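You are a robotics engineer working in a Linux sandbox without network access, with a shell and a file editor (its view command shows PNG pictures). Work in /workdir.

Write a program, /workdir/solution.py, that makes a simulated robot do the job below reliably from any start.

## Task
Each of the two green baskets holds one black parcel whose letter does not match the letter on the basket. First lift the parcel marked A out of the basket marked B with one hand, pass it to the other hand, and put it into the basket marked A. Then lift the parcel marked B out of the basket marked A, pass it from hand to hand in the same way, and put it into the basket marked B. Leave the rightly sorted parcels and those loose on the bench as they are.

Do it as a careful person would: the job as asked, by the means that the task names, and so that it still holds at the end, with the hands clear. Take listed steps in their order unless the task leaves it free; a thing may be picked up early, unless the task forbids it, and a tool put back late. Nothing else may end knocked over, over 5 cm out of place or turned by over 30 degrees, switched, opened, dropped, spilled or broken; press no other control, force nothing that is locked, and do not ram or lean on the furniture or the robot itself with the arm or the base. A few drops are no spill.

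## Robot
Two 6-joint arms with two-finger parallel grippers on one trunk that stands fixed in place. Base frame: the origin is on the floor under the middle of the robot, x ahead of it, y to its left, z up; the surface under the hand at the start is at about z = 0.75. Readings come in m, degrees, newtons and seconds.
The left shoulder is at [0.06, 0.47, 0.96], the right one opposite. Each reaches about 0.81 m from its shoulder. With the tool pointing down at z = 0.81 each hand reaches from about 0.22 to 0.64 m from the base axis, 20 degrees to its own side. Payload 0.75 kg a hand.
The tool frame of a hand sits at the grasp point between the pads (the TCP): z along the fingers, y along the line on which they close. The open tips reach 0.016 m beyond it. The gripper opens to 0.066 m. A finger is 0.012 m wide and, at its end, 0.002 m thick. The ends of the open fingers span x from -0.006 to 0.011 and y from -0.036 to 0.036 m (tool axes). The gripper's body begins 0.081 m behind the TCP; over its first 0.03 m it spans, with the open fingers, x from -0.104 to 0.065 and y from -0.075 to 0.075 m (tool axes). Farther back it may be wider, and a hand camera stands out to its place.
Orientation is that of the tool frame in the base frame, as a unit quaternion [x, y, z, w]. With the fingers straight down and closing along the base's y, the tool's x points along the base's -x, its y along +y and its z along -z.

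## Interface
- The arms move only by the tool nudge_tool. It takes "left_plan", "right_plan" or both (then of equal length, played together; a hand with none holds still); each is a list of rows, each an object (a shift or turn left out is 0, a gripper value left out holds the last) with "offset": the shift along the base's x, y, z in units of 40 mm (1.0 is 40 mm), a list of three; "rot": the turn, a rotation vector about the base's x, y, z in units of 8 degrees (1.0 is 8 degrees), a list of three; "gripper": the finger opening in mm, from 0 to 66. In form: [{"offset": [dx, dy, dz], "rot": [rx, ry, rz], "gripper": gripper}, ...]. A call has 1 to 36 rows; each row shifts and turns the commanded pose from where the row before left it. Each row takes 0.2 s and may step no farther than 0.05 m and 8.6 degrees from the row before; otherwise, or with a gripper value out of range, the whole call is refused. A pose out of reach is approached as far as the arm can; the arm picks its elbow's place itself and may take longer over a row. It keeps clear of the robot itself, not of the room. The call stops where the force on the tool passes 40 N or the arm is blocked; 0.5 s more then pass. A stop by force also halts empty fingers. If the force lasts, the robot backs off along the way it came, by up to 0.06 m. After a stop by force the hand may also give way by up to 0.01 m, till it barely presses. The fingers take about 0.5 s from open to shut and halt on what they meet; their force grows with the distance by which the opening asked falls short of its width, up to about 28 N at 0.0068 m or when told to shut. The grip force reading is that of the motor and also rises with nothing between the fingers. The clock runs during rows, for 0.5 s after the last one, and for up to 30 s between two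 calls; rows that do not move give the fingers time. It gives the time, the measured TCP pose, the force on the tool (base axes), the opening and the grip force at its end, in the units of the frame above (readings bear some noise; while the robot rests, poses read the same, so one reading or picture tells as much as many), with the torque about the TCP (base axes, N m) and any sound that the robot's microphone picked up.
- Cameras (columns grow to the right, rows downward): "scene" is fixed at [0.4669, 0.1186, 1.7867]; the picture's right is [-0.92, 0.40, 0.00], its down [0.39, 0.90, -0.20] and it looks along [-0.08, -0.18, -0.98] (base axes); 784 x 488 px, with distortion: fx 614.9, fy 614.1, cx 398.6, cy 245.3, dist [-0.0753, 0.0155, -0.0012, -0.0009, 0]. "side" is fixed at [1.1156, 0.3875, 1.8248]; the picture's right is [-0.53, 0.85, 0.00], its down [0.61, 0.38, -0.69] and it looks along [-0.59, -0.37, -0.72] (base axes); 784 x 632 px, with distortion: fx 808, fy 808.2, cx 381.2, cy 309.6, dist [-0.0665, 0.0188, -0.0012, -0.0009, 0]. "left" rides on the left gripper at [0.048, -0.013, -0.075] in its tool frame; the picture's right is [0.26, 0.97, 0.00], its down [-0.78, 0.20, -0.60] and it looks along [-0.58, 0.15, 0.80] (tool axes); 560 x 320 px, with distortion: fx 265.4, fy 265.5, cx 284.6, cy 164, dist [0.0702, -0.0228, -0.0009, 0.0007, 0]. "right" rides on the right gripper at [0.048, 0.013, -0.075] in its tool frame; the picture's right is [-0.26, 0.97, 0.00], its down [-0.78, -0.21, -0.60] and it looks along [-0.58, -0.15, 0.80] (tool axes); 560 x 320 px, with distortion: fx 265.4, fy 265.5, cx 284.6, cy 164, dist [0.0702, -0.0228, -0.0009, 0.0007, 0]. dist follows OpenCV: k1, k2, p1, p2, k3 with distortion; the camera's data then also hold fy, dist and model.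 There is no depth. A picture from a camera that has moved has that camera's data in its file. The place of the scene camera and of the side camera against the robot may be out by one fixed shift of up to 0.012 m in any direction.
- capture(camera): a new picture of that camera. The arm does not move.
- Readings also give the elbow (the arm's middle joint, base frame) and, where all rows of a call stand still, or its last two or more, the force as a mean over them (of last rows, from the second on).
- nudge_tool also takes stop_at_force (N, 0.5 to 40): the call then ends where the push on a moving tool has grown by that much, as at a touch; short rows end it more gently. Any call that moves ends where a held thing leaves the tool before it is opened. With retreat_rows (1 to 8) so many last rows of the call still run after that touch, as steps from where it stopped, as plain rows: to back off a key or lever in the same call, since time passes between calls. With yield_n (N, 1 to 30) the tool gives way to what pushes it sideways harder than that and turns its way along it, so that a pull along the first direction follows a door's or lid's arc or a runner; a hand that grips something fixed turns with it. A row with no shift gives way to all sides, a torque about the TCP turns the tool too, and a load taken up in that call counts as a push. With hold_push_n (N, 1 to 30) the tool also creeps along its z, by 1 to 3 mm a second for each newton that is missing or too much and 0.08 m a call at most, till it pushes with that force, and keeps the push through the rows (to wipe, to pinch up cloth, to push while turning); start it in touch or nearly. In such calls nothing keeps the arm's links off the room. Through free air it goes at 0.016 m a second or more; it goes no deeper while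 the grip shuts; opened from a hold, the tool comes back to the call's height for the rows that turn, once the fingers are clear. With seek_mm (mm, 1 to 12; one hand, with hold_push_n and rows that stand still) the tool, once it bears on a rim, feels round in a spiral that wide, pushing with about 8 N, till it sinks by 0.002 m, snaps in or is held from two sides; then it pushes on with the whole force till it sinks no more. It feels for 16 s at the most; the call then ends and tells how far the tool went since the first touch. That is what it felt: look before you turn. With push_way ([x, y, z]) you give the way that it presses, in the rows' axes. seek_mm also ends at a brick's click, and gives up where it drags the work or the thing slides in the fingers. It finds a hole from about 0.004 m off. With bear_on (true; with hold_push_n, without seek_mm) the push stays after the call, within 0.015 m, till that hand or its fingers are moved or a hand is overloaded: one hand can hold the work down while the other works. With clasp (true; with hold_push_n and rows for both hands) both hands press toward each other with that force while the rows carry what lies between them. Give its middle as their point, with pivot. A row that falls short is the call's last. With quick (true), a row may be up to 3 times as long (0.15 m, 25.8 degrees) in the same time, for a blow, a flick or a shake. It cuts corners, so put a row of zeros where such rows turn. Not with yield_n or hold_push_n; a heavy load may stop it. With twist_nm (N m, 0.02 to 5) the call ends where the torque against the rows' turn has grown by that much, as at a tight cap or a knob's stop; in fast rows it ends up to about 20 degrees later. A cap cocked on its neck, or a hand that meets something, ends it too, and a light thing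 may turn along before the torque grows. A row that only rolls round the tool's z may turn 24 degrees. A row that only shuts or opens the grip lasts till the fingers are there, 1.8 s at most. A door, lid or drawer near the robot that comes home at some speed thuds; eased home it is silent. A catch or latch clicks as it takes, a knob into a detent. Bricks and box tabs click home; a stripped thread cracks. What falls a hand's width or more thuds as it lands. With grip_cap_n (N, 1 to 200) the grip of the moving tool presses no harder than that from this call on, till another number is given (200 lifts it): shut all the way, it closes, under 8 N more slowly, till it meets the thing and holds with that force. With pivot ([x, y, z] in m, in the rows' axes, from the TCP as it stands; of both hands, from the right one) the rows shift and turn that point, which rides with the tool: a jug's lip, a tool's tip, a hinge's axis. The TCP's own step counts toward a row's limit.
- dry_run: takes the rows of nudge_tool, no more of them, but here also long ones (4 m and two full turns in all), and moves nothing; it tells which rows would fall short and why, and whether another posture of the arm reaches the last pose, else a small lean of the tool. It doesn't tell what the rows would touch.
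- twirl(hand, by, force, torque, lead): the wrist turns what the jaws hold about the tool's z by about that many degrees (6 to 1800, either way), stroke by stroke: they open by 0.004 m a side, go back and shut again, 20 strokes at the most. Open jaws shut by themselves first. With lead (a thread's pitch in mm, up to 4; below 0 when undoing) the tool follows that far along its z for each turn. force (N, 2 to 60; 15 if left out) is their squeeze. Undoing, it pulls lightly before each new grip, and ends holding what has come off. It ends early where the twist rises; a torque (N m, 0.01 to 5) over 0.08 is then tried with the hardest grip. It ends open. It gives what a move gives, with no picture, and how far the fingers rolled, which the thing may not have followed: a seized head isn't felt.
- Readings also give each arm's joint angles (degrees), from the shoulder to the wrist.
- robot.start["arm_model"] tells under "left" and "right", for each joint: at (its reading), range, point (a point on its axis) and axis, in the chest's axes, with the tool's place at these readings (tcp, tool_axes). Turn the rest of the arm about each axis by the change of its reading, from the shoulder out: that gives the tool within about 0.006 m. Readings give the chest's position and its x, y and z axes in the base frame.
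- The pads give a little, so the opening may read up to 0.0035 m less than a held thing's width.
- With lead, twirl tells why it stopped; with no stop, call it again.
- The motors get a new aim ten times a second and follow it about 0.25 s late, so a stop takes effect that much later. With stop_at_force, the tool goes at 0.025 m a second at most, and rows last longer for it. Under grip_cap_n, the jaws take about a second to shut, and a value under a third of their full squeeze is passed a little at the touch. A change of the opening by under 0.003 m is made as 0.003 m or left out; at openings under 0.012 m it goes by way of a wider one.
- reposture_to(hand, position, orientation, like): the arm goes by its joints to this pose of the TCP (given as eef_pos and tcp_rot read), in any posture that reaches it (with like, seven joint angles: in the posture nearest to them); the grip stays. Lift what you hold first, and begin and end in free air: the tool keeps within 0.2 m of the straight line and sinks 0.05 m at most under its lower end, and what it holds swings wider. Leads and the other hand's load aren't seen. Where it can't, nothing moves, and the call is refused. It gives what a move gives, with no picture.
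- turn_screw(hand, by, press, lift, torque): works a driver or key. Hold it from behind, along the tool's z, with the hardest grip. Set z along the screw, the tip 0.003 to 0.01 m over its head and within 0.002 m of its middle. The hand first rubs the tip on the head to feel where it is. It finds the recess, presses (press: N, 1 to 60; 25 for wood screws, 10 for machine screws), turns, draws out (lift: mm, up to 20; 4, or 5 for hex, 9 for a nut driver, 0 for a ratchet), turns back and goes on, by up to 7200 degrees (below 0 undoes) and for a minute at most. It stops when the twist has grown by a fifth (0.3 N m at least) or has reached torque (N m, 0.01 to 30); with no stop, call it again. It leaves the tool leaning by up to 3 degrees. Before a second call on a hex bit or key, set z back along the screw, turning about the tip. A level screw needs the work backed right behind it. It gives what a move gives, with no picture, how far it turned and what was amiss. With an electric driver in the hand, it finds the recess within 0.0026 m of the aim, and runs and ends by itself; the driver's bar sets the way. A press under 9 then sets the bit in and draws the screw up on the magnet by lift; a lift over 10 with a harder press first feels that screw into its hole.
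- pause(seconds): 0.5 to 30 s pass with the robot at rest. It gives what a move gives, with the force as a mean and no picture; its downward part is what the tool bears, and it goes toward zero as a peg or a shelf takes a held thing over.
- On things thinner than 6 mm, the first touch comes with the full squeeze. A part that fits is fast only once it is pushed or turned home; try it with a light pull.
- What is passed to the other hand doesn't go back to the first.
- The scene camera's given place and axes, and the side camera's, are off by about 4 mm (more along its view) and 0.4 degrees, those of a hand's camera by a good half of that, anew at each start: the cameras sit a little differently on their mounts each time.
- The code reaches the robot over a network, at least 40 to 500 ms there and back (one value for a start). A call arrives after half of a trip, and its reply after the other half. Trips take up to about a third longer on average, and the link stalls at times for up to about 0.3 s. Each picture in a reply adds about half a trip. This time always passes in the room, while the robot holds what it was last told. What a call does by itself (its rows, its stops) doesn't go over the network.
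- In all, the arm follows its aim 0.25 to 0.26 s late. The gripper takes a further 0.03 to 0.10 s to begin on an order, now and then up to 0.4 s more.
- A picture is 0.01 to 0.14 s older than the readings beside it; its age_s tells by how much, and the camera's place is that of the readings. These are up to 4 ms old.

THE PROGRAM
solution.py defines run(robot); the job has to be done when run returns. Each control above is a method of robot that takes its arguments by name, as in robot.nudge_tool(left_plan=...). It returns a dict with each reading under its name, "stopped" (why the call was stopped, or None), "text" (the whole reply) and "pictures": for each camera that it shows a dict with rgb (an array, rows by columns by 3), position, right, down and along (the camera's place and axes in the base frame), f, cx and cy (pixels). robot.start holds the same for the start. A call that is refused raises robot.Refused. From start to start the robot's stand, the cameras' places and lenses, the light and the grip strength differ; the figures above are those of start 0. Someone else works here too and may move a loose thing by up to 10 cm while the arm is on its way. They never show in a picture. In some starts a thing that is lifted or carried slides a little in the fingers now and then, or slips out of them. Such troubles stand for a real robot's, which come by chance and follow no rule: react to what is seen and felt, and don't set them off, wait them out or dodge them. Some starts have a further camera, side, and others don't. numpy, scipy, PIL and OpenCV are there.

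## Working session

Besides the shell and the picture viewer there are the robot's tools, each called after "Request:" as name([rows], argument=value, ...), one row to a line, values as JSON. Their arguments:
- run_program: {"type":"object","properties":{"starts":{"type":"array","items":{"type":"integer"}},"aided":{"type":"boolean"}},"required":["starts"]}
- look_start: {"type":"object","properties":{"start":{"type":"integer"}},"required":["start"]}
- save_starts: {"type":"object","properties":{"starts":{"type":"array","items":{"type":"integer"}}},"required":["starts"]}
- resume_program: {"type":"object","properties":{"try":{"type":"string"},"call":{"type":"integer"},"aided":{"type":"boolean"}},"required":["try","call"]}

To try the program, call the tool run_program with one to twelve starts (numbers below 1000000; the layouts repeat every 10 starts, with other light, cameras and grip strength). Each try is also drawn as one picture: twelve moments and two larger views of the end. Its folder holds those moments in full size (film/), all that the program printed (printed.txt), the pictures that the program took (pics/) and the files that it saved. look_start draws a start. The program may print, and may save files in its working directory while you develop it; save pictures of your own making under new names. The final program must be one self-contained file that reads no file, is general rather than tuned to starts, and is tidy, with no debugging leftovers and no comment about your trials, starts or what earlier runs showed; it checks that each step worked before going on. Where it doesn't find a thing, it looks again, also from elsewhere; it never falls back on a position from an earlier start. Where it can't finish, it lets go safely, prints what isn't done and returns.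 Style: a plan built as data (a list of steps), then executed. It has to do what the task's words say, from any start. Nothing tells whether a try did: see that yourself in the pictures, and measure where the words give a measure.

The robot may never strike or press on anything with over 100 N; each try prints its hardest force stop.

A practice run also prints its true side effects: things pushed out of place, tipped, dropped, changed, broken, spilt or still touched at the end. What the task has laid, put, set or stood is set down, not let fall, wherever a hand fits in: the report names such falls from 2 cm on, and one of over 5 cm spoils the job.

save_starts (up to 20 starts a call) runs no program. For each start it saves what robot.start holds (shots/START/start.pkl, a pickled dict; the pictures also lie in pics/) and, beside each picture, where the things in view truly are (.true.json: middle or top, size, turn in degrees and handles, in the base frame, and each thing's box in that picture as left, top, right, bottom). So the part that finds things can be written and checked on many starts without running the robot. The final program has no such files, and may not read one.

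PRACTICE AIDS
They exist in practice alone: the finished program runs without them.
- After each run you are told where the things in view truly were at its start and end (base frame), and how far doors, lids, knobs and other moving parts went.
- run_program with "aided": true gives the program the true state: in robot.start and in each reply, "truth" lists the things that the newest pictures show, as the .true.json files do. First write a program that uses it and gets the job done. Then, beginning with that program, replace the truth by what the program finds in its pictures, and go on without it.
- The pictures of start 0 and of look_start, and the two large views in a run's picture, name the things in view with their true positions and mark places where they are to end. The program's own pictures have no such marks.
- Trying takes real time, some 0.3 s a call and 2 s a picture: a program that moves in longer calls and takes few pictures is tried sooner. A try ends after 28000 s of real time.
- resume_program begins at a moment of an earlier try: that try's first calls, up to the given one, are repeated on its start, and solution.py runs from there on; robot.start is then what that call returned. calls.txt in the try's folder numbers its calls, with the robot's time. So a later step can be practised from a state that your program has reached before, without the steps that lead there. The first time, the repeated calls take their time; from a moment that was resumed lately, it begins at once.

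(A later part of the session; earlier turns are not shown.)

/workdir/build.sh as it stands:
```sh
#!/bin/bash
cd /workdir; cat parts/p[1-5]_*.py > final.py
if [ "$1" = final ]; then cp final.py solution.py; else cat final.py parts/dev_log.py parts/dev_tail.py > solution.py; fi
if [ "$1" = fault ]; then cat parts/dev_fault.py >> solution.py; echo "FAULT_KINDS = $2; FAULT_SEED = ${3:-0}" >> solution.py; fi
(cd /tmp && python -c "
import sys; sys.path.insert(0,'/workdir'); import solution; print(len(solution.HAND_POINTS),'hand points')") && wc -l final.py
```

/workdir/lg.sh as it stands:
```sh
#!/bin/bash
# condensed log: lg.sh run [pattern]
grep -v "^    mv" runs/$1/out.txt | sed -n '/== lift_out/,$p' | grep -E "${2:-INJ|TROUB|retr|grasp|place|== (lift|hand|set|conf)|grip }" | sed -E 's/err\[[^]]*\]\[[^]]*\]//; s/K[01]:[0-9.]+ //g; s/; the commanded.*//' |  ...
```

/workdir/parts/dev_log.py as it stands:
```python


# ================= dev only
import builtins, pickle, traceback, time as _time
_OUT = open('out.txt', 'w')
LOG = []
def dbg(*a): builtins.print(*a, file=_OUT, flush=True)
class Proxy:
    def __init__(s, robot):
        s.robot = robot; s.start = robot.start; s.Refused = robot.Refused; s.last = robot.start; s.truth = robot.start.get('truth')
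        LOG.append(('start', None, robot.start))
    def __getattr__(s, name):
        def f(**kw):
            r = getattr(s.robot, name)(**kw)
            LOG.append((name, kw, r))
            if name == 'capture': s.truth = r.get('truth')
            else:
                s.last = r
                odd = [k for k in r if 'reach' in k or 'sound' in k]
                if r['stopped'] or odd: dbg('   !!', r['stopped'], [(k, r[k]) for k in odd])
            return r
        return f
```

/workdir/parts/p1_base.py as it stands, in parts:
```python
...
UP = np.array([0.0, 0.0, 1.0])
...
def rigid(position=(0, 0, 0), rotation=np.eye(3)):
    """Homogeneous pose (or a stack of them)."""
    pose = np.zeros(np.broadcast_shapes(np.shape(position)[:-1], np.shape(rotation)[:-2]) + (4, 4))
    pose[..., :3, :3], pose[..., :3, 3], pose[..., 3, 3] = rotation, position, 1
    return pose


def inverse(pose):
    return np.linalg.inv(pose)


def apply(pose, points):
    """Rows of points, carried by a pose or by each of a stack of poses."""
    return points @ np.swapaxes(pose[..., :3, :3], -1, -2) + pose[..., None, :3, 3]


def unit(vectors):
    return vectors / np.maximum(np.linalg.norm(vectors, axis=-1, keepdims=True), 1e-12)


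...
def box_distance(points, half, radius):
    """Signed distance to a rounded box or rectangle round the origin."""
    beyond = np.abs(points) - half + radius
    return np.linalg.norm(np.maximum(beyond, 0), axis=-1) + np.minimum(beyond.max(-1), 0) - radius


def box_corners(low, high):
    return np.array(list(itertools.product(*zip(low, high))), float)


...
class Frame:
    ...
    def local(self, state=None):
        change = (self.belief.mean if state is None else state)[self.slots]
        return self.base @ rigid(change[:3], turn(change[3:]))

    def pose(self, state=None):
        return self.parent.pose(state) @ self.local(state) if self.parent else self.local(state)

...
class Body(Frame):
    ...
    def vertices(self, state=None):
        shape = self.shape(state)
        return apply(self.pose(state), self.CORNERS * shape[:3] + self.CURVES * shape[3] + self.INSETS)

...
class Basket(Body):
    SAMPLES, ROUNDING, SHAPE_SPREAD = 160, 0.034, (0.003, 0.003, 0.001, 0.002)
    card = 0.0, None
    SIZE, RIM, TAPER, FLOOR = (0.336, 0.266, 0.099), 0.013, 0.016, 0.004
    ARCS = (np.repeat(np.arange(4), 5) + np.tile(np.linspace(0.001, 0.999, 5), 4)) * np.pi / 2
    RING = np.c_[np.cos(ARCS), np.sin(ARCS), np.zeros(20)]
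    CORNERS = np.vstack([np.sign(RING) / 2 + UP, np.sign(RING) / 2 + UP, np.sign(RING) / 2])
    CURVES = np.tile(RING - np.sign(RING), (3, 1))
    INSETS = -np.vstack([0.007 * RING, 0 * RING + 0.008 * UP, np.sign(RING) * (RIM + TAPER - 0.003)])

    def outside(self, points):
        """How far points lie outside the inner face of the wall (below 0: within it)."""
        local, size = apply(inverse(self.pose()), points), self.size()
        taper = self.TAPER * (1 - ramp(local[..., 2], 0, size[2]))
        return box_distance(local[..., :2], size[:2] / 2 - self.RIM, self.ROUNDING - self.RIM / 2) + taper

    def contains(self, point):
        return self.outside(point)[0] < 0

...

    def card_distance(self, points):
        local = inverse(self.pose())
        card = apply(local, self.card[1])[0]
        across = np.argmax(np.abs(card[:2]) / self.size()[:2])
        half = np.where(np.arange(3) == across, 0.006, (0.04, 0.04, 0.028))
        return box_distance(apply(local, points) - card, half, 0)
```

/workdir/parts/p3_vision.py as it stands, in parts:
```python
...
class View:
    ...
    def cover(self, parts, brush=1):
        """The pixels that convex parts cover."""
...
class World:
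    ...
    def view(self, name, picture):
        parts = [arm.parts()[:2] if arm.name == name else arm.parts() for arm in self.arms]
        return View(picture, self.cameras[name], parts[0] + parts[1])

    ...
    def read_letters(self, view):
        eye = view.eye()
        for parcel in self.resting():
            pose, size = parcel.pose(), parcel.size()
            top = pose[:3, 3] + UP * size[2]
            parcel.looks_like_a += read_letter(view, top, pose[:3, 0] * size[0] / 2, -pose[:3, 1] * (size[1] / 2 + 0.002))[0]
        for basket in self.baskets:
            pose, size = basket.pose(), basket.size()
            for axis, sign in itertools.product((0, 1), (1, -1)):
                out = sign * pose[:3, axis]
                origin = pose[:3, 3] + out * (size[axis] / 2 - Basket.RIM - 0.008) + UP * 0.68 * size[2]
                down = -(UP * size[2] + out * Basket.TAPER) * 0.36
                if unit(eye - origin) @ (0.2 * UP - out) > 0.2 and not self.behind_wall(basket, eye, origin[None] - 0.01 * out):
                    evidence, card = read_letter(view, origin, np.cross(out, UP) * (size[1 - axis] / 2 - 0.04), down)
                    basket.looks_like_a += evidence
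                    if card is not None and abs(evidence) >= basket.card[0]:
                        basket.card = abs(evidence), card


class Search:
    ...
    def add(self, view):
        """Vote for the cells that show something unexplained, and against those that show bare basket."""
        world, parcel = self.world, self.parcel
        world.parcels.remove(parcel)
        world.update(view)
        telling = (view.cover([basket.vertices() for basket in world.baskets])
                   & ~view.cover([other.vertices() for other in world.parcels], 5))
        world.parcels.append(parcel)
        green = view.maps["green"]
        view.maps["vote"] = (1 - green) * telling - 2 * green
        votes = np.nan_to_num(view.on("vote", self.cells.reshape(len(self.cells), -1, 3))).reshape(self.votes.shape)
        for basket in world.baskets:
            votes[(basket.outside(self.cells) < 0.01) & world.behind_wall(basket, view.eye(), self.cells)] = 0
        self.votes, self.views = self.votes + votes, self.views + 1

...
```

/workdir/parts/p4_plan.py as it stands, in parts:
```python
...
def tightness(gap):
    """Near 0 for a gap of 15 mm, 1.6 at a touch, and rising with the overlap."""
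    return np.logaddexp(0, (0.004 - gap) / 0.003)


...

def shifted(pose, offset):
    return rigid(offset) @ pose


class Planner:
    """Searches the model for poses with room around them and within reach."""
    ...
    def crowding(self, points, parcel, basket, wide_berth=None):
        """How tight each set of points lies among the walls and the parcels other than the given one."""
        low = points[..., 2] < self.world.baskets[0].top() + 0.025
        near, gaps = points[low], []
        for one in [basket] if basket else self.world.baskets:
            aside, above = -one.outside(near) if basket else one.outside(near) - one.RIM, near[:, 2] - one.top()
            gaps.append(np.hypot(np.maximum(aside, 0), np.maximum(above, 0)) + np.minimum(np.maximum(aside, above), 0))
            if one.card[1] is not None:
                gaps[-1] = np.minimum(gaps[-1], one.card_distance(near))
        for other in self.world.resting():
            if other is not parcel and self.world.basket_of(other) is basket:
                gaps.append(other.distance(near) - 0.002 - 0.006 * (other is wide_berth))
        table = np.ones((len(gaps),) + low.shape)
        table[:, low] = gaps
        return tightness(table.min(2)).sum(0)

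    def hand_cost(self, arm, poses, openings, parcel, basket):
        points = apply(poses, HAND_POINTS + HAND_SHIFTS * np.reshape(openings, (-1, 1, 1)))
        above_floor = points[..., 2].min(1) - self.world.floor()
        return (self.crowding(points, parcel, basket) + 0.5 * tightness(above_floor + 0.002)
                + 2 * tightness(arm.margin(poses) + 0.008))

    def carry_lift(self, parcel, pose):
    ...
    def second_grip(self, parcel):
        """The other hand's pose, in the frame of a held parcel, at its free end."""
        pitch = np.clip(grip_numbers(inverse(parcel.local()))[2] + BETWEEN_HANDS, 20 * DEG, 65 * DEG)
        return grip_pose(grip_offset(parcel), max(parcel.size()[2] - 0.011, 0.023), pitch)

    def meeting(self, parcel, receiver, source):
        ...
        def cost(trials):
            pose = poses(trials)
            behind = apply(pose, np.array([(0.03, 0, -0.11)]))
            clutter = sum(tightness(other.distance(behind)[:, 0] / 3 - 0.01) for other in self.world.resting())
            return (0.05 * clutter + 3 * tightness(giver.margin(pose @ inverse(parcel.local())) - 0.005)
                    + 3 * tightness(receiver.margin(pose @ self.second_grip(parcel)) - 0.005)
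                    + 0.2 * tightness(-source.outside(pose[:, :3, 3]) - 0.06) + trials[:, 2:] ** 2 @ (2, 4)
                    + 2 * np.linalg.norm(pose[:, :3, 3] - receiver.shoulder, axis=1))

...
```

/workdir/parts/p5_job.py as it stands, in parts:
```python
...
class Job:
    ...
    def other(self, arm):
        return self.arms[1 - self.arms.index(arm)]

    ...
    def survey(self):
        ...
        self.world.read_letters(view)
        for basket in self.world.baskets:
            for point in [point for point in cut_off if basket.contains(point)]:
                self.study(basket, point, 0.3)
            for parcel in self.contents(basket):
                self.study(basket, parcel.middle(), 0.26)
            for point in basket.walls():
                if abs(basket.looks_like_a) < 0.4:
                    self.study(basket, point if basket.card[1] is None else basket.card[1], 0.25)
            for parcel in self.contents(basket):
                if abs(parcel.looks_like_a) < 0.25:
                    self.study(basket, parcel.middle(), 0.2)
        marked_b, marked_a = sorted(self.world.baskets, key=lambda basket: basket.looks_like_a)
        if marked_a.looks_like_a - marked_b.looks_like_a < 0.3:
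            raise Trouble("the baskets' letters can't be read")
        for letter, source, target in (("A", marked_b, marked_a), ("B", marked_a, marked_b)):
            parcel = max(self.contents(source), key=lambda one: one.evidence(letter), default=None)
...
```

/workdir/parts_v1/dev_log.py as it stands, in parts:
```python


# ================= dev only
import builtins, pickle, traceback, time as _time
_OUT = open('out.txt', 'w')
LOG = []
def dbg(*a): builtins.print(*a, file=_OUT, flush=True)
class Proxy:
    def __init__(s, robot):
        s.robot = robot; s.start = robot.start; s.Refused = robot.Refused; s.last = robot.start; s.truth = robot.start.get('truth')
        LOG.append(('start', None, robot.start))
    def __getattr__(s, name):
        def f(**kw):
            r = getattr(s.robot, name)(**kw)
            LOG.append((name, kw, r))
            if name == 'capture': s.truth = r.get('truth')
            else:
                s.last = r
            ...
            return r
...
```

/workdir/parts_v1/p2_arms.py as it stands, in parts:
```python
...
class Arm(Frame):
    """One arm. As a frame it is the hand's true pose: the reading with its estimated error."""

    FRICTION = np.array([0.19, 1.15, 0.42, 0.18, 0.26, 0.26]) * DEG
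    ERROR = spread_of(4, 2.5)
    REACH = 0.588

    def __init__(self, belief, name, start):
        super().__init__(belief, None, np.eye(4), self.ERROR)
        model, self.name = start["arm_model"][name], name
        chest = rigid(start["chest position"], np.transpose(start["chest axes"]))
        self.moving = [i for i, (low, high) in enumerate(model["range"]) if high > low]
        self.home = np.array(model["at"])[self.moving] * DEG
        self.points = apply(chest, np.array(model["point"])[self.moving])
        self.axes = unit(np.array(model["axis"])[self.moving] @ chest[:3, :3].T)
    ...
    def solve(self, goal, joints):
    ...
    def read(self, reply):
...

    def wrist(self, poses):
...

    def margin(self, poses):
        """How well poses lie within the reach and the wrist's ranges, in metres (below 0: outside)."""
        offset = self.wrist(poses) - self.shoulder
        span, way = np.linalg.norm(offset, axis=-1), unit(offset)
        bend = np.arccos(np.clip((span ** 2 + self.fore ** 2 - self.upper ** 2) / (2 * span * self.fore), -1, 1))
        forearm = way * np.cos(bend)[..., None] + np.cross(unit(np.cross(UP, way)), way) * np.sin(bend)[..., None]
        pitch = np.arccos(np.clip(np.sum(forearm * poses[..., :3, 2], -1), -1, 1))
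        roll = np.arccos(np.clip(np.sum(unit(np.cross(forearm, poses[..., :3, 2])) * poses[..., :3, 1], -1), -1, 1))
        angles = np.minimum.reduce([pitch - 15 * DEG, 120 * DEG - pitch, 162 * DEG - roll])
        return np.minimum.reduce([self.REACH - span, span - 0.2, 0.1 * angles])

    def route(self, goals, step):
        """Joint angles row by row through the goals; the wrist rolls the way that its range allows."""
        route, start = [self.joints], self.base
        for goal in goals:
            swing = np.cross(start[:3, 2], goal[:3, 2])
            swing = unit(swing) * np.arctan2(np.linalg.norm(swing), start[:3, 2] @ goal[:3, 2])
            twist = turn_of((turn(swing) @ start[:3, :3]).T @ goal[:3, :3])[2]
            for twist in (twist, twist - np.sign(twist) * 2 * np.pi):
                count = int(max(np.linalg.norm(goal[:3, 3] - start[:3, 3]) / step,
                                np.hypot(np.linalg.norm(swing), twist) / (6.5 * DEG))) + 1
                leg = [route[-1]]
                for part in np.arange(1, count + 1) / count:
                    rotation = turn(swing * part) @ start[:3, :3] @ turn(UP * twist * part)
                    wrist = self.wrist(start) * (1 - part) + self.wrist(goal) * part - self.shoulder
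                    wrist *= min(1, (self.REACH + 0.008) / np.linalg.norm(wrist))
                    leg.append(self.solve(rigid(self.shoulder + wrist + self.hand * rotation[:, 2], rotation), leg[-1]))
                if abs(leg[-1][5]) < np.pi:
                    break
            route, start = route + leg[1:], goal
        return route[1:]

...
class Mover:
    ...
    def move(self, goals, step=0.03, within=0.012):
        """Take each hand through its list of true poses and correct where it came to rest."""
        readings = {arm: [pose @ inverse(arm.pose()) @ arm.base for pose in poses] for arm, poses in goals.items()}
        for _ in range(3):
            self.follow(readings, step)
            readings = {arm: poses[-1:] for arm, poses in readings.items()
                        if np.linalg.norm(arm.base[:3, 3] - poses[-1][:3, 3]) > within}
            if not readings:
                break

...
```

```bash
cd /workdir && python - <<'EOF'
s=open('parts/p2_arms.py').read()
s=s.replace("    REACH = 0.588\n","    REACH = 0.58  # from shoulder to wrist; in a straighter arm, joint friction reads as a large force\n")
s=s.replace('''    def margin(self, poses):''','''    def within_reach(self, pose):
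        """The pose, drawn toward the shoulder if it lies too far from it."""
        offset = self.wrist(pose) - self.shoulder
        return shifted(pose, -unit(offset) * max(np.linalg.norm(offset) - self.REACH - 0.003, 0))

    def margin(self, poses):''')
s=s.replace('''                    wrist = self.wrist(start) * (1 - part) + self.wrist(goal) * part - self.shoulder
                    wrist *= min(1, (self.REACH + 0.008) / np.linalg.norm(wrist))
                    leg.append(self.solve(rigid(self.shoulder + wrist + self.hand * rotation[:, 2], rotation), leg[-1]))
''','''                    wrist = self.wrist(start) * (1 - part) + self.wrist(goal) * part
                    leg.append(self.solve(rigid(wrist + self.hand * rotation[:, 2], rotation), leg[-1]))
''')
s=s.replace('''        readings = {arm: [pose @ inverse(arm.pose()) @ arm.base for pose in poses] for arm, poses in goals.items()}
''','''        readings = {arm: [arm.within_reach(pose @ inverse(arm.pose()) @ arm.base) for pose in poses]
                    for arm, poses in goals.items()}
''')
open('parts/p2_arms.py','w').write(s)

s=open('parts/p4_plan.py').read()
s=s.replace('''def shifted(pose, offset):
    return rigid(offset) @ pose


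''','')
s=s.replace('''                + 2 * tightness(arm.margin(poses) + 0.008))
''','''                + 2 * tightness(arm.margin(poses) + 0.01) + tightness(arm.margin(shifted(poses, 0.12 * UP)) + 0.025))
''')
s=s.replace('''            return (0.05 * clutter + 3 * tightness(giver.margin(pose @ inverse(parcel.local())) - 0.005)
                    + 3 * tightness(receiver.margin(pose @ self.second_grip(parcel)) - 0.005)
''','''            return (0.05 * clutter + 3 * tightness(giver.margin(pose @ inverse(parcel.local())))
                    + 3 * tightness(receiver.margin(pose @ self.second_grip(parcel)))
''')
s=s.replace('''            if one.card[1] is not None:
                gaps[-1] = np.minimum(gaps[-1], one.card_distance(near))
''','''            if one.card is not None:
                gaps[-1] = np.minimum(gaps[-1], one.card_distance(near))
''')
open('parts/p4_plan.py','w').write(s)

s=open('parts/p1_base.py').read()
s=s.replace('''def inverse(pose):''','''def shifted(pose, offset):
    return rigid(offset) @ pose


def inverse(pose):''')
s=s.replace("    card = 0.0, None\n","")
s=s.replace('''    INSETS = -np.vstack([0.007 * RING, 0 * RING + 0.008 * UP, np.sign(RING) * (RIM + TAPER - 0.003)])
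''','''    INSETS = -np.vstack([0.007 * RING, 0 * RING + 0.008 * UP, np.sign(RING) * (RIM + TAPER - 0.003)])
    card, card_half, card_clarity = None, None, 0.0
''')
i=s.index("    def card_distance(self, points):")
s=s[:i]+'''    def note_card(self, middle, axis, clarity):
        """Keep the place of the letter card, on a wall across the given axis, from its clearest view."""
        if clarity >= self.card_clarity:
            self.card, self.card_clarity = apply(inverse(self.pose()), middle)[0], clarity
            self.card_half = np.where(np.arange(3) == axis, 0.006, (0.04, 0.04, 0.028))

    def card_corners(self):
        return apply(self.pose(), box_corners(self.card - self.card_half, self.card + self.card_half))

    def card_distance(self, points):
        return box_distance(apply(inverse(self.pose()), points) - self.card, self.card_half, 0)
'''
open('parts/p1_base.py','w').write(s)

s=open('parts/p3_vision.py').read()
s=s.replace('''                    if card is not None and abs(evidence) >= basket.card[0]:
                        basket.card = abs(evidence), card
''','''                    if card is not None:
                        basket.note_card(card, axis, abs(evidence))
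''')
s=s.replace('''        telling = (view.cover([basket.vertices() for basket in world.baskets])
                   & ~view.cover([other.vertices() for other in world.parcels], 5))
''','''        known = [other.vertices() for other in world.parcels]
        known += [basket.card_corners() for basket in world.baskets if basket.card is not None]
        telling = view.cover([basket.vertices() for basket in world.baskets]) & ~view.cover(known, 5)
''')
s=s.replace('''        green = view.maps["green"]
        view.maps["vote"] = (1 - green) * telling - 2 * green
''','''        view.maps["vote"] = view.maps["parcel"] * telling - 2 * view.maps["green"]
''')
open('parts/p3_vision.py','w').write(s)

s=open('parts/p5_job.py').read()
s=s.replace("point if basket.card[1] is None else basket.card[1], 0.25)","point if basket.card is None else basket.card_corners().mean(0), 0.25)")
open('parts/p5_job.py','w').write(s)
EOF
grep -n "card\[" parts/*.py; ./build.sh fault "[('set_down',1,(0.15,1))]"; (timeout 560 python t_seq.py -s runs/015_start10[56] runs/014_start107 > /tmp/a.txt 2>&1 &) ; timeout 560 python t_seq.py -s runs/015_start10[78] runs/014_start108 > /tmp/b.txt 2>&1; sleep 15; cat /tmp/a.txt /tmp/b.txt | cut -c1-220
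```

```text
363 hand points
1487 final.py
   retrieve 105 59 5 True by 3 z 0.77 d [-3  3  1] yaw 0 pitch,roll [-0.  0.] tilt 0 [109  40  40] cpu 0.7 0.4
   retrieve 105 217 7 True by 4 z 0.775 d [ 0  1 -3] yaw -2 pitch,roll [ 0. -0.] tilt 0 [107  44  44] cpu 0.6 0.4
    end sizes [109  43  34] [107  49  39] tilt errs [-2, -1, -1, -4, -3, -3, -2, -3, -1, -1, -1, 2, 3, 3, -4, -3, -3, -3, -6, -4] low [(81, 108, 0.41), (128, 72, 0.62), (135, 127, 0.47), (164, 127, 0.7), (247, 112, 0.33)
   retrieve 106 63 7 True by 3 z 0.777 d [ 8 -4  3] yaw -7 pitch,roll [ 0. -0.] tilt 90 [107  40  40] cpu 0.7 0.3
   retrieve 106 141 7 True by 4 z 0.805 d [ 2 -7  1] yaw 1 pitch,roll [61. -0.] tilt 52 [105  44  44] cpu 0.6 0.4
    end sizes [106  31  46] [105  50  39] tilt errs [-2, -1, 1, 2, -5, -5, -5, -4, 4, 1, 1, 2, -2, -1, 4, 4] low [(103, 105, 0.45)]
   retrieve 107 59 4 True by 3 z 0.857 d [1 2 3] yaw -2 pitch,roll [-0. -0.] tilt 0 [109  40  40] cpu 0.5 0.4
    end sizes [109  40  40] tilt errs [-1, -3, -2, -1] low []
match 0.955 mean d,dW,dH [ 1 -2  3 -4  0] sd [3 3 3 4 5]
tilt rms 2.95 max 6 held rms [2 3 4]
   retrieve 107 65 7 True by 3 z 0.77 d [2 3 3] yaw 2 pitch,roll [ 1. -6.] tilt 0 [109  40  40] cpu 3.1 0.4
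   retrieve 107 157 7 True by 4 z 0.775 d [-1  2  0] yaw -2 pitch,roll [ 0. -0.] tilt 0 [107  42  42] cpu 0.4 0.4
    end sizes [108  45  35] [107  47  38] tilt errs [1, -2, -1, -1, -6, -2, -3, -3, -4] low [(116, 73, 0.68)]
   retrieve 108 46 7 True by 3 z 0.77 d [-1  1  6] yaw 0 pitch,roll [-0.  0.] tilt 0 [108  41  41] cpu 0.3 0.3
   retrieve 108 90 7 True by 3 z 0.77 d [-1  0  4] yaw 2 pitch,roll [-0. -0.] tilt 180 [108  41  41] cpu 1.1 0.3
   retrieve 108 177 7 True by 4 z 0.807 d [-2 -5  8] yaw 5 pitch,roll [65.  0.] tilt 64 [107  44  44] cpu 1.1 0.4
    end sizes [108  46  35] [107  49  39] tilt errs [0, -1, -2, -2, -3, -2, -2, -1, 0, 1, 1, 1, -4, -3, -1, 2, 1, 1, 1] low [(94, 122, 0.68), (181, 122, 0.64)]
   retrieve 108 60 3 True by 3 z 0.77 d [-1  0  5] yaw 0 pitch,roll [-0. -0.] tilt 180 [108  41  41] cpu 0.7 0.3
   retrieve 108 79 3 True by 3 z 0.77 d [0 0 4] yaw 1 pitch,roll [-0.  0.] tilt 180 [108  41  41] cpu 0.8 0.4
   retrieve 108 140 3 True by 4 z 0.775 d [-3  1 -1] yaw 0 pitch,roll [-0. -0.] tilt 0 [107  44  44] cpu 0.7 0.4
   retrieve 108 178 4 True by 4 z 0.861 d [ 2  0 12] yaw -2 pitch,roll [-0. -0.] tilt 0 [106  44  44] cpu 0.6 0.4
    end sizes [109  45  35] [106  44  44] tilt errs [-1, -1, -1, 0, -3, -2, -1, -1, 0, -2, -2, -1] low []
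match 0.97 mean d,dW,dH [-1  1  4 -2  0] sd [2 2 3 2 4]
tilt rms 2.07 max 6 held rms [1 2 3]
```

```bash
cd /workdir && rm -rf parts_v1 && cp -r parts parts_v1 && ./build.sh fault "[('lift_out',1,(0.4,1)),('lift_out',1,(0.4,1)),('hand_over',1,(0.2,1)),('set_down',1,(0.15,0.7))]" 1
```

```text
363 hand points
1487 final.py
```

Request:
run_program(starts=[111,112,113,114,115,117], aided=true)

```text
start 111: the program ran to its end; ended at 479 s after 239 calls; force stops 0; side effects: none; picture: runs/016_start111/film.png
truly, at the start (base frame, m): 11 by 5 by 3 cm boxed parcel middle [0.42, -0.18, 0.77], turned -90.0 degrees; basket middle [0.48, 0.08, 0.799], turned -90.0 degrees; 11 by 5 by 4 cm bundled parcel middle [0.47, 0.06, 0.775], turned -90.0 degrees; basket middle [0.48, -0.201, 0.8], turned -90.0 degrees; 11 by 7 by 5 cm bundled parcel middle [0.371, 0.031, 0.778], turned -91.0 degrees; 13 by 7 by 5 cm bundled parcel middle [0.55, -0.242, 0.778], turned -92.0 degrees; parcel scale tare button middle [0.364, 0.255, 0.769], slid to -0.0 (shut 0.0, open 0.002); 8 by 6 by 3 cm boxed parcel middle [0.575, 0.135, 0.767], turned -90.0 degrees; parcel scale middle [0.45, 0.31, 0.759], turned -90.0 degrees; 13 by 6 by 4 cm bundled parcel middle [0.576, -0.441, 0.772], turned -62.0 degrees
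truly, at the end (base frame, m): 11 by 5 by 3 cm boxed parcel middle [0.564, 0.048, 0.77], turned 176.0 degrees; basket middle [0.489, 0.079, 0.799], turned -90.0 degrees; 11 by 5 by 4 cm bundled parcel middle [0.428, -0.174, 0.775], turned -10.0 degrees; basket middle [0.48, -0.199, 0.8], turned -91.0 degrees; unsealed soft mailer middle [0.42, 0.568, 0.765], turned -90.0 degrees; parcel scale middle [0.45, 0.31, 0.759], turned -90.0 degrees; parcel scale tare button middle [0.364, 0.255, 0.769], slid to -0.0 (shut 0.0, open 0.002); 13 by 6 by 4 cm bundled parcel middle [0.576, -0.441, 0.772], turned -62.0 degrees; label printer print key middle [0.652, 0.55, 0.833], slid to -0.0 (shut 0.0, open 0.002); 13 by 7 by 5 cm bundled parcel middle [0.55, -0.241, 0.778], turned -92.0 degrees; 10 by 8 by 4 cm soft parcel middle [0.65, -0.593, 0.768], turned -55.0 degrees; 11 by 7 by 3 cm soft parcel middle [0.682, -0.414, 0.763], turned -133.0 degrees
truly, parts that move: parcel scale tare button slides from 0 (shut) to 2 (open) mm: -0 at the start, -0 to -0 on the way, -0 at the end; label printer print key slides from 0 (shut) to 2 (open) mm: -0 at the start, -0 to -0 on the way, -0 at the end
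set_down A: injected: the held thing left the tool
lift_out A: stopped in row 6 (right hand): the held thing left the tool; the commanded pose is now the measured one
lift_out B: stopped in row 5 (left hand): the held thing left the tool; the commanded pose is now the measured one
hand_over B: injected: the held thing left the tool
Both parcels lie in their baskets.

start 112: the program ran to its end; ended at 605 s after 371 calls; force stops 0; side effects: none; picture: runs/016_start112/film.png
truly, at the start (base frame, m): 11 by 5 by 3 cm boxed parcel middle [0.37, -0.13, 0.77], turned -90.0 degrees; basket middle [0.43, 0.13, 0.799], turned -90.0 degrees; 11 by 5 by 4 cm bundled parcel middle [0.42, 0.11, 0.775], turned -90.0 degrees; basket middle [0.43, -0.151, 0.8], turned -90.0 degrees; 11 by 7 by 5 cm bundled parcel middle [0.321, 0.081, 0.778], turned -91.0 degrees; parcel scale tare button middle [0.314, 0.305, 0.769], slid to -0.0 (shut 0.0, open 0.002); 13 by 7 by 5 cm bundled parcel middle [0.5, -0.192, 0.778], turned -92.0 degrees; 8 by 6 by 3 cm boxed parcel middle [0.525, 0.185, 0.767], turned -90.0 degrees; parcel scale middle [0.4, 0.36, 0.759], turned -90.0 degrees; 13 by 6 by 4 cm bundled parcel middle [0.526, -0.391, 0.772], turned -62.0 degrees
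truly, at the end (base frame, m): 11 by 5 by 3 cm boxed parcel middle [0.516, 0.097, 0.77], turned -3.0 degrees; basket middle [0.438, 0.13, 0.799], turned -90.0 degrees; 11 by 5 by 4 cm bundled parcel middle [0.362, -0.12, 0.775], turned -48.0 degrees; basket middle [0.43, -0.153, 0.8], turned -90.0 degrees; parcel scale middle [0.4, 0.36, 0.759], turned -90.0 degrees; unsealed soft mailer middle [0.37, 0.618, 0.765], turned -90.0 degrees; parcel scale tare button middle [0.314, 0.305, 0.769], slid to -0.0 (shut 0.0, open 0.002); 13 by 6 by 4 cm bundled parcel middle [0.526, -0.391, 0.772], turned -62.0 degrees; label printer print key middle [0.602, 0.6, 0.833], slid to -0.0 (shut 0.0, open 0.002); 10 by 8 by 4 cm soft parcel middle [0.6, -0.543, 0.768], turned -55.0 degrees; label printer power key middle [0.602, 0.68, 0.833], slid to -0.0 (shut 0.0, open 0.002); 11 by 7 by 3 cm soft parcel middle [0.632, -0.364, 0.763], turned -133.0 degrees; 13 by 7 by 5 cm bundled parcel middle [0.508, -0.196, 0.778], turned -99.0 degrees; 9 by 7 by 4 cm soft parcel middle [0.681, -0.48, 0.783], turned -23.0 degrees; 9 by 9 by 4 cm bundled parcel middle [0.648, -0.625, 0.776], turned -13.0 degrees; label printer middle [0.667, 0.64, 0.791], turned -90.0 degrees
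truly, parts that move: parcel scale tare button slides from 0 (shut) to 2 (open) mm: -0 at the start, -0 to -0 on the way, -0 at the end; label printer print key slides from 0 (shut) to 2 (open) mm: -0 at the start, -0 to -0 on the way, -0 at the end; label printer power key slides from 0 (shut) to 2 (open) mm: -0 at the start, -0 to -0 on the way, -0 at the end; label printer lid turns from 0 (shut) to 105 (open) degrees: -0 at the start, -0 to -0 on the way, -0 at the end
lift_out A: stopped in row 6 (right hand): the held thing left the tool; the commanded pose is now the measured one
hand_over A: the parcel has left the fingers
set_down A: injected: the held thing left the tool
lift_out A: stopped in row 5 (left hand): the held thing left the tool; the commanded pose is now the measured one
lift_out A: the fingers did not get round the parcel
lift_out A: the parcel is not where it was
lift_out B: injected: the held thing left the tool
lift_out B: stopped in row 7 (left hand): the held thing left the tool; the commanded pose is now the measured one
lift_out B: stopped in row 5 (left hand): the held thing left the tool; the commanded pose is now the measured one
Both parcels lie in their baskets.

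start 113: the program ran to its end; ended at 260 s after 164 calls; force stops 0; side effects: none; picture: runs/016_start113/film.png
truly, at the start (base frame, m): 11 by 5 by 3 cm boxed parcel middle [0.42, -0.13, 0.77], turned -90.0 degrees; basket middle [0.48, 0.13, 0.799], turned -90.0 degrees; 11 by 5 by 4 cm bundled parcel middle [0.47, 0.11, 0.775], turned -90.0 degrees; basket middle [0.48, -0.151, 0.8], turned -90.0 degrees; 11 by 7 by 5 cm bundled parcel middle [0.371, 0.081, 0.778], turned -91.0 degrees; parcel scale tare button middle [0.364, 0.305, 0.769], slid to -0.0 (shut 0.0, open 0.002); 13 by 7 by 5 cm bundled parcel middle [0.55, -0.192, 0.778], turned -92.0 degrees; 8 by 6 by 3 cm boxed parcel middle [0.575, 0.185, 0.767], turned -90.0 degrees; parcel scale middle [0.45, 0.36, 0.759], turned -90.0 degrees; 13 by 6 by 4 cm bundled parcel middle [0.576, -0.391, 0.772], turned -62.0 degrees
truly, at the end (base frame, m): 11 by 5 by 3 cm boxed parcel middle [0.41, 0.17, 0.77], turned 111.0 degrees; basket middle [0.48, 0.13, 0.799], turned -90.0 degrees; 11 by 5 by 4 cm bundled parcel middle [0.41, -0.116, 0.775], turned 124.0 degrees; basket middle [0.48, -0.151, 0.8], turned -90.0 degrees; parcel scale middle [0.45, 0.36, 0.759], turned -90.0 degrees; parcel scale tare button middle [0.364, 0.305, 0.769], slid to -0.0 (shut 0.0, open 0.002); 13 by 6 by 4 cm bundled parcel middle [0.576, -0.391, 0.772], turned -62.0 degrees; 10 by 8 by 4 cm soft parcel middle [0.65, -0.543, 0.768], turned -55.0 degrees; 13 by 7 by 5 cm bundled parcel middle [0.55, -0.192, 0.778], turned -92.0 degrees; 11 by 7 by 3 cm soft parcel middle [0.682, -0.364, 0.763], turned -133.0 degrees; 8 by 6 by 3 cm boxed parcel middle [0.575, 0.185, 0.767], turned -90.0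 degrees; 9 by 7 by 4 cm soft parcel middle [0.731, -0.48, 0.783], turned -23.0 degrees
truly, parts that move: parcel scale tare button slides from 0 (shut) to 2 (open) mm: -0 at the start, -0 to -0 on the way, -0 at the end; label printer print key slides from 0 (shut) to 2 (open) mm: -0 at the start, -0 to -0 on the way, -0 at the end; label printer power key slides from 0 (shut) to 2 (open) mm: -0 at the start, -0 to -0 on the way, -0 at the end
set_down A: injected: the held thing left the tool
lift_out B: injected: the held thing left the tool
Both parcels lie in their baskets.

start 114: the program ran to its end; ended at 338 s after 181 calls; force stops 0; side effects: none; picture: runs/016_start114/film.png
truly, at the start (base frame, m): 11 by 5 by 3 cm boxed parcel middle [0.42, -0.18, 0.77], turned -90.0 degrees; basket middle [0.48, 0.08, 0.799], turned -90.0 degrees; 11 by 5 by 4 cm bundled parcel middle [0.47, 0.06, 0.775], turned -90.0 degrees; basket middle [0.48, -0.201, 0.8], turned -90.0 degrees; 11 by 7 by 5 cm bundled parcel middle [0.371, 0.031, 0.778], turned -91.0 degrees; 13 by 7 by 5 cm bundled parcel middle [0.55, -0.242, 0.778], turned -92.0 degrees; parcel scale tare button middle [0.364, 0.255, 0.769], slid to -0.0 (shut 0.0, open 0.002); 13 by 6 by 4 cm bundled parcel middle [0.576, -0.441, 0.772], turned -62.0 degrees; 8 by 6 by 3 cm boxed parcel middle [0.575, 0.135, 0.767], turned -90.0 degrees; parcel scale middle [0.45, 0.31, 0.759], turned -90.0 degrees
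truly, at the end (base frame, m): 11 by 5 by 3 cm boxed parcel middle [0.579, 0.012, 0.77], turned -179.0 degrees; basket middle [0.49, 0.079, 0.799], turned -89.0 degrees; 11 by 5 by 4 cm bundled parcel middle [0.428, -0.188, 0.775], turned -7.0 degrees; basket middle [0.48, -0.201, 0.8], turned -90.0 degrees; unsealed soft mailer middle [0.42, 0.568, 0.765], turned -90.0 degrees; parcel scale middle [0.45, 0.31, 0.759], turned -90.0 degrees; parcel scale tare button middle [0.364, 0.255, 0.769], slid to -0.0 (shut 0.0, open 0.002); 13 by 6 by 4 cm bundled parcel middle [0.576, -0.441, 0.772], turned -62.0 degrees; label printer print key middle [0.652, 0.55, 0.833], slid to -0.0 (shut 0.0, open 0.002); label printer power key middle [0.652, 0.63, 0.833], slid to -0.0 (shut 0.0, open 0.002); 13 by 7 by 5 cm bundled parcel middle [0.55, -0.242, 0.778], turned -92.0 degrees; 10 by 8 by 4 cm soft parcel middle [0.65, -0.593, 0.768], turned -55.0 degrees; 11 by 7 by 3 cm soft parcel middle [0.682, -0.414, 0.763], turned -133.0 degrees; label printer middle [0.717, 0.59, 0.791], turned -90.0 degrees; 9 by 7 by 4 cm soft parcel middle [0.731, -0.53, 0.783], turned -23.0 degrees
truly, parts that move: parcel scale tare button slides from 0 (shut) to 2 (open) mm: -0 at the start, -0 to -0 on the way, -0 at the end; label printer print key slides from 0 (shut) to 2 (open) mm: -0 at the start, -0 to -0 on the way, -0 at the end; label printer power key slides from 0 (shut) to 2 (open) mm: -0 at the start, -0 to -0 on the way, -0 at the end
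set_down A: injected: the held thing left the tool
set_down B: injected: the held thing left the tool
Both parcels lie in their baskets.

start 115: the program ran to its end; ended at 317 s after 180 calls; force stops 0; side effects: none; picture: runs/016_start115/film.png
truly, at the start (base frame, m): 11 by 5 by 3 cm boxed parcel middle [0.37, -0.13, 0.77], turned -90.0 degrees; basket middle [0.43, 0.13, 0.799], turned -90.0 degrees; 11 by 5 by 4 cm bundled parcel middle [0.42, 0.11, 0.775], turned -90.0 degrees; basket middle [0.43, -0.151, 0.8], turned -90.0 degrees; 11 by 7 by 5 cm bundled parcel middle [0.321, 0.081, 0.778], turned -91.0 degrees; parcel scale tare button middle [0.314, 0.305, 0.769], slid to -0.0 (shut 0.0, open 0.002); 13 by 7 by 5 cm bundled parcel middle [0.5, -0.192, 0.778], turned -92.0 degrees; 8 by 6 by 3 cm boxed parcel middle [0.525, 0.185, 0.767], turned -90.0 degrees; parcel scale middle [0.4, 0.36, 0.759], turned -90.0 degrees
truly, at the end (base frame, m): 11 by 5 by 3 cm boxed parcel middle [0.508, 0.084, 0.77], turned 84.0 degrees; basket middle [0.43, 0.13, 0.799], turned -90.0 degrees; 11 by 5 by 4 cm bundled parcel middle [0.378, -0.137, 0.775], turned -179.0 degrees; basket middle [0.43, -0.151, 0.8], turned -90.0 degrees; parcel scale middle [0.4, 0.36, 0.759], turned -90.0 degrees; unsealed soft mailer middle [0.37, 0.618, 0.765], turned -90.0 degrees; parcel scale tare button middle [0.314, 0.305, 0.769], slid to -0.0 (shut 0.0, open 0.002); 13 by 6 by 4 cm bundled parcel middle [0.526, -0.391, 0.772], turned -62.0 degrees; label printer print key middle [0.602, 0.6, 0.833], slid to -0.0 (shut 0.0, open 0.002); 10 by 8 by 4 cm soft parcel middle [0.6, -0.543, 0.768], turned -55.0 degrees; label printer power key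 middle [0.602, 0.68, 0.833], slid to -0.0 (shut 0.0, open 0.002); 11 by 7 by 3 cm soft parcel middle [0.632, -0.364, 0.763], turned -133.0 degrees; 13 by 7 by 5 cm bundled parcel middle [0.5, -0.192, 0.778], turned -92.0 degrees; 9 by 7 by 4 cm soft parcel middle [0.681, -0.48, 0.783], turned -23.0 degrees; 8 by 6 by 3 cm boxed parcel middle [0.525, 0.185, 0.767], turned -90.0 degrees; 9 by 9 by 4 cm bundled parcel middle [0.648, -0.625, 0.776], turned -13.0 degrees
truly, parts that move: parcel scale tare button slides from 0 (shut) to 2 (open) mm: -0 at the start, -0 to -0 on the way, -0 at the end; label printer print key slides from 0 (shut) to 2 (open) mm: -0 at the start, -0 to -0 on the way, -0 at the end; label printer power key slides from 0 (shut) to 2 (open) mm: -0 at the start, -0 to -0 on the way, -0 at the end; label printer lid turns from 0 (shut) to 105 (open) degrees: -0 at the start, -0 to -0 on the way, -0 at the end
lift_out A: injected: the held thing left the tool
lift_out A: the parcel is not where it was
hand_over B: injected: the held thing left the tool
Both parcels lie in their baskets.

start 117: the program ran to its end; ended at 382 s after 215 calls; force stops 0; side effects: none; picture: runs/016_start117/film.png
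truly, at the start (base frame, m): 11 by 5 by 3 cm boxed parcel middle [0.42, -0.18, 0.77], turned -90.0 degrees; basket middle [0.48, 0.08, 0.799], turned -90.0 degrees; 11 by 5 by 4 cm bundled parcel middle [0.47, 0.06, 0.775], turned -90.0 degrees; basket middle [0.48, -0.201, 0.8], turned -90.0 degrees; 11 by 7 by 5 cm bundled parcel middle [0.371, 0.031, 0.778], turned -91.0 degrees; 13 by 7 by 5 cm bundled parcel middle [0.55, -0.242, 0.778], turned -92.0 degrees; parcel scale tare button middle [0.364, 0.255, 0.769], slid to -0.0 (shut 0.0, open 0.002); 13 by 6 by 4 cm bundled parcel middle [0.576, -0.441, 0.772], turned -62.0 degrees; parcel scale middle [0.45, 0.31, 0.759], turned -90.0 degrees; 8 by 6 by 3 cm boxed parcel middle [0.575, 0.135, 0.767], turned -90.0 degrees
truly, at the end (base frame, m): 11 by 5 by 3 cm boxed parcel middle [0.548, 0.041, 0.77], turned -100.0 degrees; basket middle [0.48, 0.08, 0.799], turned -90.0 degrees; 11 by 5 by 4 cm bundled parcel middle [0.434, -0.174, 0.775], turned -13.0 degrees; basket middle [0.48, -0.201, 0.8], turned -90.0 degrees; unsealed soft mailer middle [0.42, 0.568, 0.765], turned -90.0 degrees; parcel scale middle [0.45, 0.31, 0.759], turned -90.0 degrees; 13 by 6 by 4 cm bundled parcel middle [0.576, -0.441, 0.772], turned -62.0 degrees; parcel scale tare button middle [0.364, 0.255, 0.769], slid to -0.0 (shut 0.0, open 0.002); label printer print key middle [0.652, 0.55, 0.833], slid to -0.0 (shut 0.0, open 0.002); 13 by 7 by 5 cm bundled parcel middle [0.55, -0.242, 0.778], turned -92.0 degrees; 10 by 8 by 4 cm soft parcel middle [0.65, -0.593, 0.768], turned -55.0 degrees; 11 by 7 by 3 cm soft parcel middle [0.682, -0.414, 0.763], turned -133.0 degrees; label printer middle [0.717, 0.59, 0.791], turned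 -90.0 degrees
truly, parts that move: parcel scale tare button slides from 0 (shut) to 2 (open) mm: -0 at the start, -0 to -0 on the way, -0 at the end; label printer print key slides from 0 (shut) to 2 (open) mm: -0 at the start, -0 to -0 on the way, -0 at the end; label printer power key slides from 0 (shut) to 2 (open) mm: -0 at the start, -0 to -0 on the way, -0 at the end
lift_out A: injected: the held thing left the tool
lift_out B: stopped in row 5 (left hand): the held thing left the tool; the commanded pose is now the measured one
hand_over B: injected: the held thing left the tool
lift_out B: stopped in row 9 (left hand): the held thing left the tool; the commanded pose is now the measured one
Both parcels lie in their baskets.
```

```bash
cd /workdir && ./lg.sh 016_start112 'INJ|TROUB|retr|grasp|place|== (lift|hand|set|conf)|grip |filled' | cut -c1-170; echo; ./lg.sh 016_start115 'INJ|TROUB|retr|grasp|filled|look' | head -24 | cut -c1-170; grep -h rectangle runs/01[56]*/out.txt | awk '{print $2}' | sort -n | tr '\n' ' '
```

```text
== lift_out call 23 t=35
  grasp right cost 0.19 tcp [ 371 -100  782] rel [33  0 26] z [-0.11 -0.   -0.99] open 66
    filled p136 0.92
    filled p112 1.00
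    filled p112 1.00
  grip right 0 -> 45.6
  TROUBLE lift_out stopped in row 6 (right hand): the held thing left the tool
== lift_out call 38 t=61
    filled p72 0.99
  retrieve p112 -> True at [ 371 -127  774] x [-0.02  1.   -0.  ] z [0.08 0.   1.  ] size [106  42  42] [(array([ 372, -124,  770]), -90.0, 0), (array([420, 110, 775]), -
    filled p72 0.80
  grasp right cost 0.27 tcp [ 371 -157  782] rel [-33   0  26] z [ 0.12 -0.   -0.99] open 66
    filled p112 1.00
    filled p112 1.00
  grasp right cost 0.22 tcp [ 381 -183  781] rel [-33   0  26] z [ 0.11 -0.01 -0.99] open 66
    filled p112 1.00
    filled p112 1.00
    filled p112 1.00
    filled p112 1.00
  grip right 0 -> 45.6
== hand_over call 65 t=102
    filled p72 0.99
  grip left 0 -> 41.8
  TROUBLE hand_over the parcel has left the fingers
== lift_out call 84 t=127
    filled p72 0.99
  retrieve p112 -> True at [ 345 -210  777] x [ 0.74 -0.67 -0.02] z [0.24 0.24 0.94] size [100  40  40] [(array([ 345, -207,  770]), -42.0, 180), (array([420, 110, 775]),
  grasp right cost 1.24 tcp [ 325 -191  789] rel [-24   0  28] z [-0.2  -0.06 -0.98] open 66
    filled p112 1.00
    filled p112 0.99
  grip right 0 -> 47.9
== hand_over call 107 t=164
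    filled p72 1.00
  grip left 0 -> 46.6
== set_down call 123 t=189
  place cost 2.58 at [ 84 -43] ang [ 86.4 -12.2  27.9] grip [34 22] 49.0
  INJECT drop at [0.458 0.042 0.935] [('11 by 5 by 3', [0.391, -0.123, 0.77], -95.0, 180), ('11 by 5 by 4', [0.42, 0.11, 0.775], -90.0, 0)]
  TROUBLE set_down injected: the held thing left the tool
== lift_out call 128 t=201
    filled p72 1.00
  retrieve p112 -> True at [ 390 -123  775] x [0.09 1.   0.  ] z [ 0. -0.  1.] size [102  39  39] [(array([ 391, -123,  770]), -95.0, 180), (array([420, 110, 775]), -90.0
    filled p136 0.92
    filled p72 0.78
  grasp left cost 3.16 tcp [395 -85 793] rel [39  0 32] z [-0.25 -0.25 -0.93] open 65
    filled p112 1.00
    filled p112 1.00
  grip left 0 -> 47.0
  TROUBLE lift_out stopped in row 5 (left hand): the held thing left the tool
== lift_out call 156 t=250
    filled p72 1.00
  retrieve p112 -> True at [ 390 -123  775] x [ 0.11  0.99 -0.  ] z [0. 0. 1.] size [101  39  39] [(array([ 391, -123,  770]), -96.0, 180), (array([420, 110, 775]), -90.0
  grasp left cost 3.19 tcp [395 -83 795] rel [40  0 34] z [-0.25 -0.27 -0.93] open 66
    filled p112 1.00
    filled p112 1.00
  grip left 0 -> 0.0
  TROUBLE lift_out the fingers did not get round the parcel
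== lift_out call 184 t=298
  grasp left cost 4.17 tcp [395 -84 797] rel [41  0 35] z [-0.29 -0.24 -0.92] open 65
    filled p112 0.62
  TROUBLE lift_out the parcel is not where it was
== lift_out call 193 t=315
    filled p72 1.00
  retrieve p112 -> True at [ 421 -133  776] x [-0.25 -0.97 -0.  ] z [ 0.01 -0.01  1.  ] size [100  40  40] [(array([ 421, -133,  770]), -104.0, 180), (array([420, 110, 77
  grasp left cost 7.09 tcp [431 -94 798] rel [-41   0  36] z [ 0.3   0.37 -0.88] open 66
  grasp right cost 0.26 tcp [ 412 -167  787] rel [34  0 26] z [-0.11  0.01 -0.99] open 66
    filled p112 1.00
    filled p112 1.00
  grip right 0 -> 45.6
== hand_over call 216 t=358
    filled p72 1.00
  grip left 0 -> 45.8
== set_down call 232 t=376
  place cost 1.29 at [ 83 -37] ang [178.8   3.3  11.8] grip [36 26] 32.4
== confirm call 247 t=398
    filled p72 0.94
== lift_out call 249 t=402
  grasp left cost 0.60 tcp [424 143 789] rel [37  0 30] z [-0.16  0.   -0.99] open 66
    filled p112 0.88
    filled p72 0.95
    filled p108 0.95
    filled p108 0.94
  grip left 0 -> 49.3
  INJECT drop at [0.429 0.139 0.887] [('11 by 5 by 3', [0.514, 0.097, 0.77], -3.0, 180), ('11 by 5 by 4', [0.43, 0.11, 0.775], -88.0, 0)]
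  TROUBLE lift_out injected: the held thing left the tool
== lift_out call 264 t=427
    filled p72 1.00
    filled p112 0.94
    filled p112 0.96
  retrieve p108 -> True at [429 108 775] x [-0.03  1.   -0.  ] z [0. 0. 1.] size [106  44  44] [(array([514,  97, 770]), -3.0, 180), (array([430, 110, 775]), -88.0, 0)]
    filled p112 0.89
  grasp left cost 0.56 tcp [427 144 785] rel [38  0 27] z [-0.14  0.01 -0.99] open 66
    filled p112 0.89
    filled p72 0.89
    filled p108 0.95
    filled p112 0.94
    filled p108 0.94
  grip left 0 -> 49.8
  TROUBLE lift_out stopped in row 7 (left hand): the held thing left the tool
== lift_out call 291 t=478
    filled p72 0.99
    filled p112 0.95
  retrieve p108 -> True at [429 123 775] x [-0.01  1.    0.  ] z [-0. -0.  1.] size [106  44  44] [(array([515,  97, 770]), -3.0, 180), (array([431, 128, 775]), -89.0, 0)
  grasp left cost 0.40 tcp [428 157 784] rel [34  0 27] z [-0.11  0.   -0.99] open 66
    filled p108 0.93
    filled p108 0.94
  grip left 0 -> 49.8
  TROUBLE lift_out stopped in row 5 (left hand): the held thing left the tool
== lift_out call 317 t=524
    filled p72 1.00
    filled p112 0.95
    filled p112 1.00
  retrieve p108 -> True at [432 127 776] x [ 0.01 -1.    0.  ] z [0. 0. 1.] size [105  44  44] [(array([515,  97, 770]), -3.0, 180), (array([434, 131, 775]), -89.0, 0)]
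  grasp left cost 0.31 tcp [432 158 785] rel [-34   0  26] z [ 0.12  0.   -0.99] open 66
    filled p108 0.95
    filled p108 0.94
  grip left 0 -> 50.2
== hand_over call 340 t=563
    filled p72 0.99
  grip right 0 -> 49.6
== set_down call 356 t=580
  place cost 0.06 at [-70  29] ang [-52.5  -0.1   7.6] grip [33 28] 35.6
    filled p72 0.99
  place cost 0.04 at [-68  29] ang [-50.9   0.    7.9] grip [36 31] 36.9
    filled p72 1.00
  place cost 0.03 at [-68  29] ang [-50.9   0.    7.9] grip [36 31] 36.1
== confirm call 369 t=600
    filled p72 1.00

  grasp right cost 0.21 tcp [ 374 -163  784] rel [-34   0  26] z [ 0.09  0.   -1.  ] open 66
  look 27 right  p104:0.97  | p104 d[3 1 7] yaw-1 tilt0/0 sz[107  44  38]
    filled p104 1.00
  look 29 right  p104:1.00  | p104 d[3 1 6] yaw-1 tilt0/0 sz[107  44  38]
    filled p104 1.00
  INJECT drop at [ 0.371 -0.161  0.914] [('11 by 5 by 3', [0.369, -0.129, 0.77], -94.0, 0), ('11 by 5 by 4', [0.42, 0.11, 0.775], -90.0, 0)]
  TROUBLE lift_out injected: the held thing left the tool
  look 39 scene  p124:1.00 p112:1.00 p76:1.00 p120:1.00  | p112 d[ 5 -2  2] yaw-0 tilt0/0 sz[106  48  39]
  look 40 side  p124:0.97 p112:0.98 p76:0.88 p120:0.95  | p112 d[ 5 -3  3] yaw-0 tilt0/0 sz[106  48  41]
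  look 42 right  
  look 44 right  p124:0.92 
  look 46 right  p124:0.84 p112:1.00 p76:1.00 p120:1.00  | p112 d[ 4 -3  2] yaw-0 tilt0/0 sz[106  48  41]
  retrieve p104 -> True at [ 371 -128  772] x [-0.09 -1.   -0.  ] z [ 0.01 -0.    1.  ] size [107  41  41] [(array([ 369, -129,  770]), -94.0, 0), (array([420, 110, 775])
  look 48 right  p124:0.96 p104:0.96  | p104 d[ 0 -3  0] yaw-1 tilt1/0 sz[108  46  36]
    filled p124 0.91
  look 50 right  p124:0.76 p112:1.00 p76:1.00 p120:1.00 p104:0.98  | p112 d[ 3 -3  2] yaw-1 tilt0/0 sz[106  48  41] | p104 d[-1 -2  2] yaw-1 tilt2/0 sz[107  46  37]
  grasp right cost 0.28 tcp [371 -99 781] rel [-32   0  26] z [ 0.1   0.01 -0.99] open 66
    filled p124 0.60
    filled p104 0.63
  look 54 right  p124:0.19 p104:0.26  | p104 d[ 8 46  1] yaw-1 tilt2/0 sz[107  46  37]
  TROUBLE lift_out the parcel is not where it was
  look 58 scene  p124:1.00 p112:1.00 p76:1.00 p120:1.00  | p112 d[ 3 -3  2] yaw-0 tilt0/0 sz[106  48  41]
  look 59 side  p124:0.97 p112:0.98 p76:0.94 p120:0.94  | p112 d[ 3 -3  2] yaw-0 tilt0/0 sz[106  48  41]
  look 61 right  
0.14 0.15 0.15 0.32 0.39 0.39 0.41 0.42 0.44 0.44 0.44 0.45 0.47 0.47 0.48 0.48 0.48 0.48 0.50 0.51 0.51 0.51 0.52 0.52 0.53 0.53 0.64 
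```

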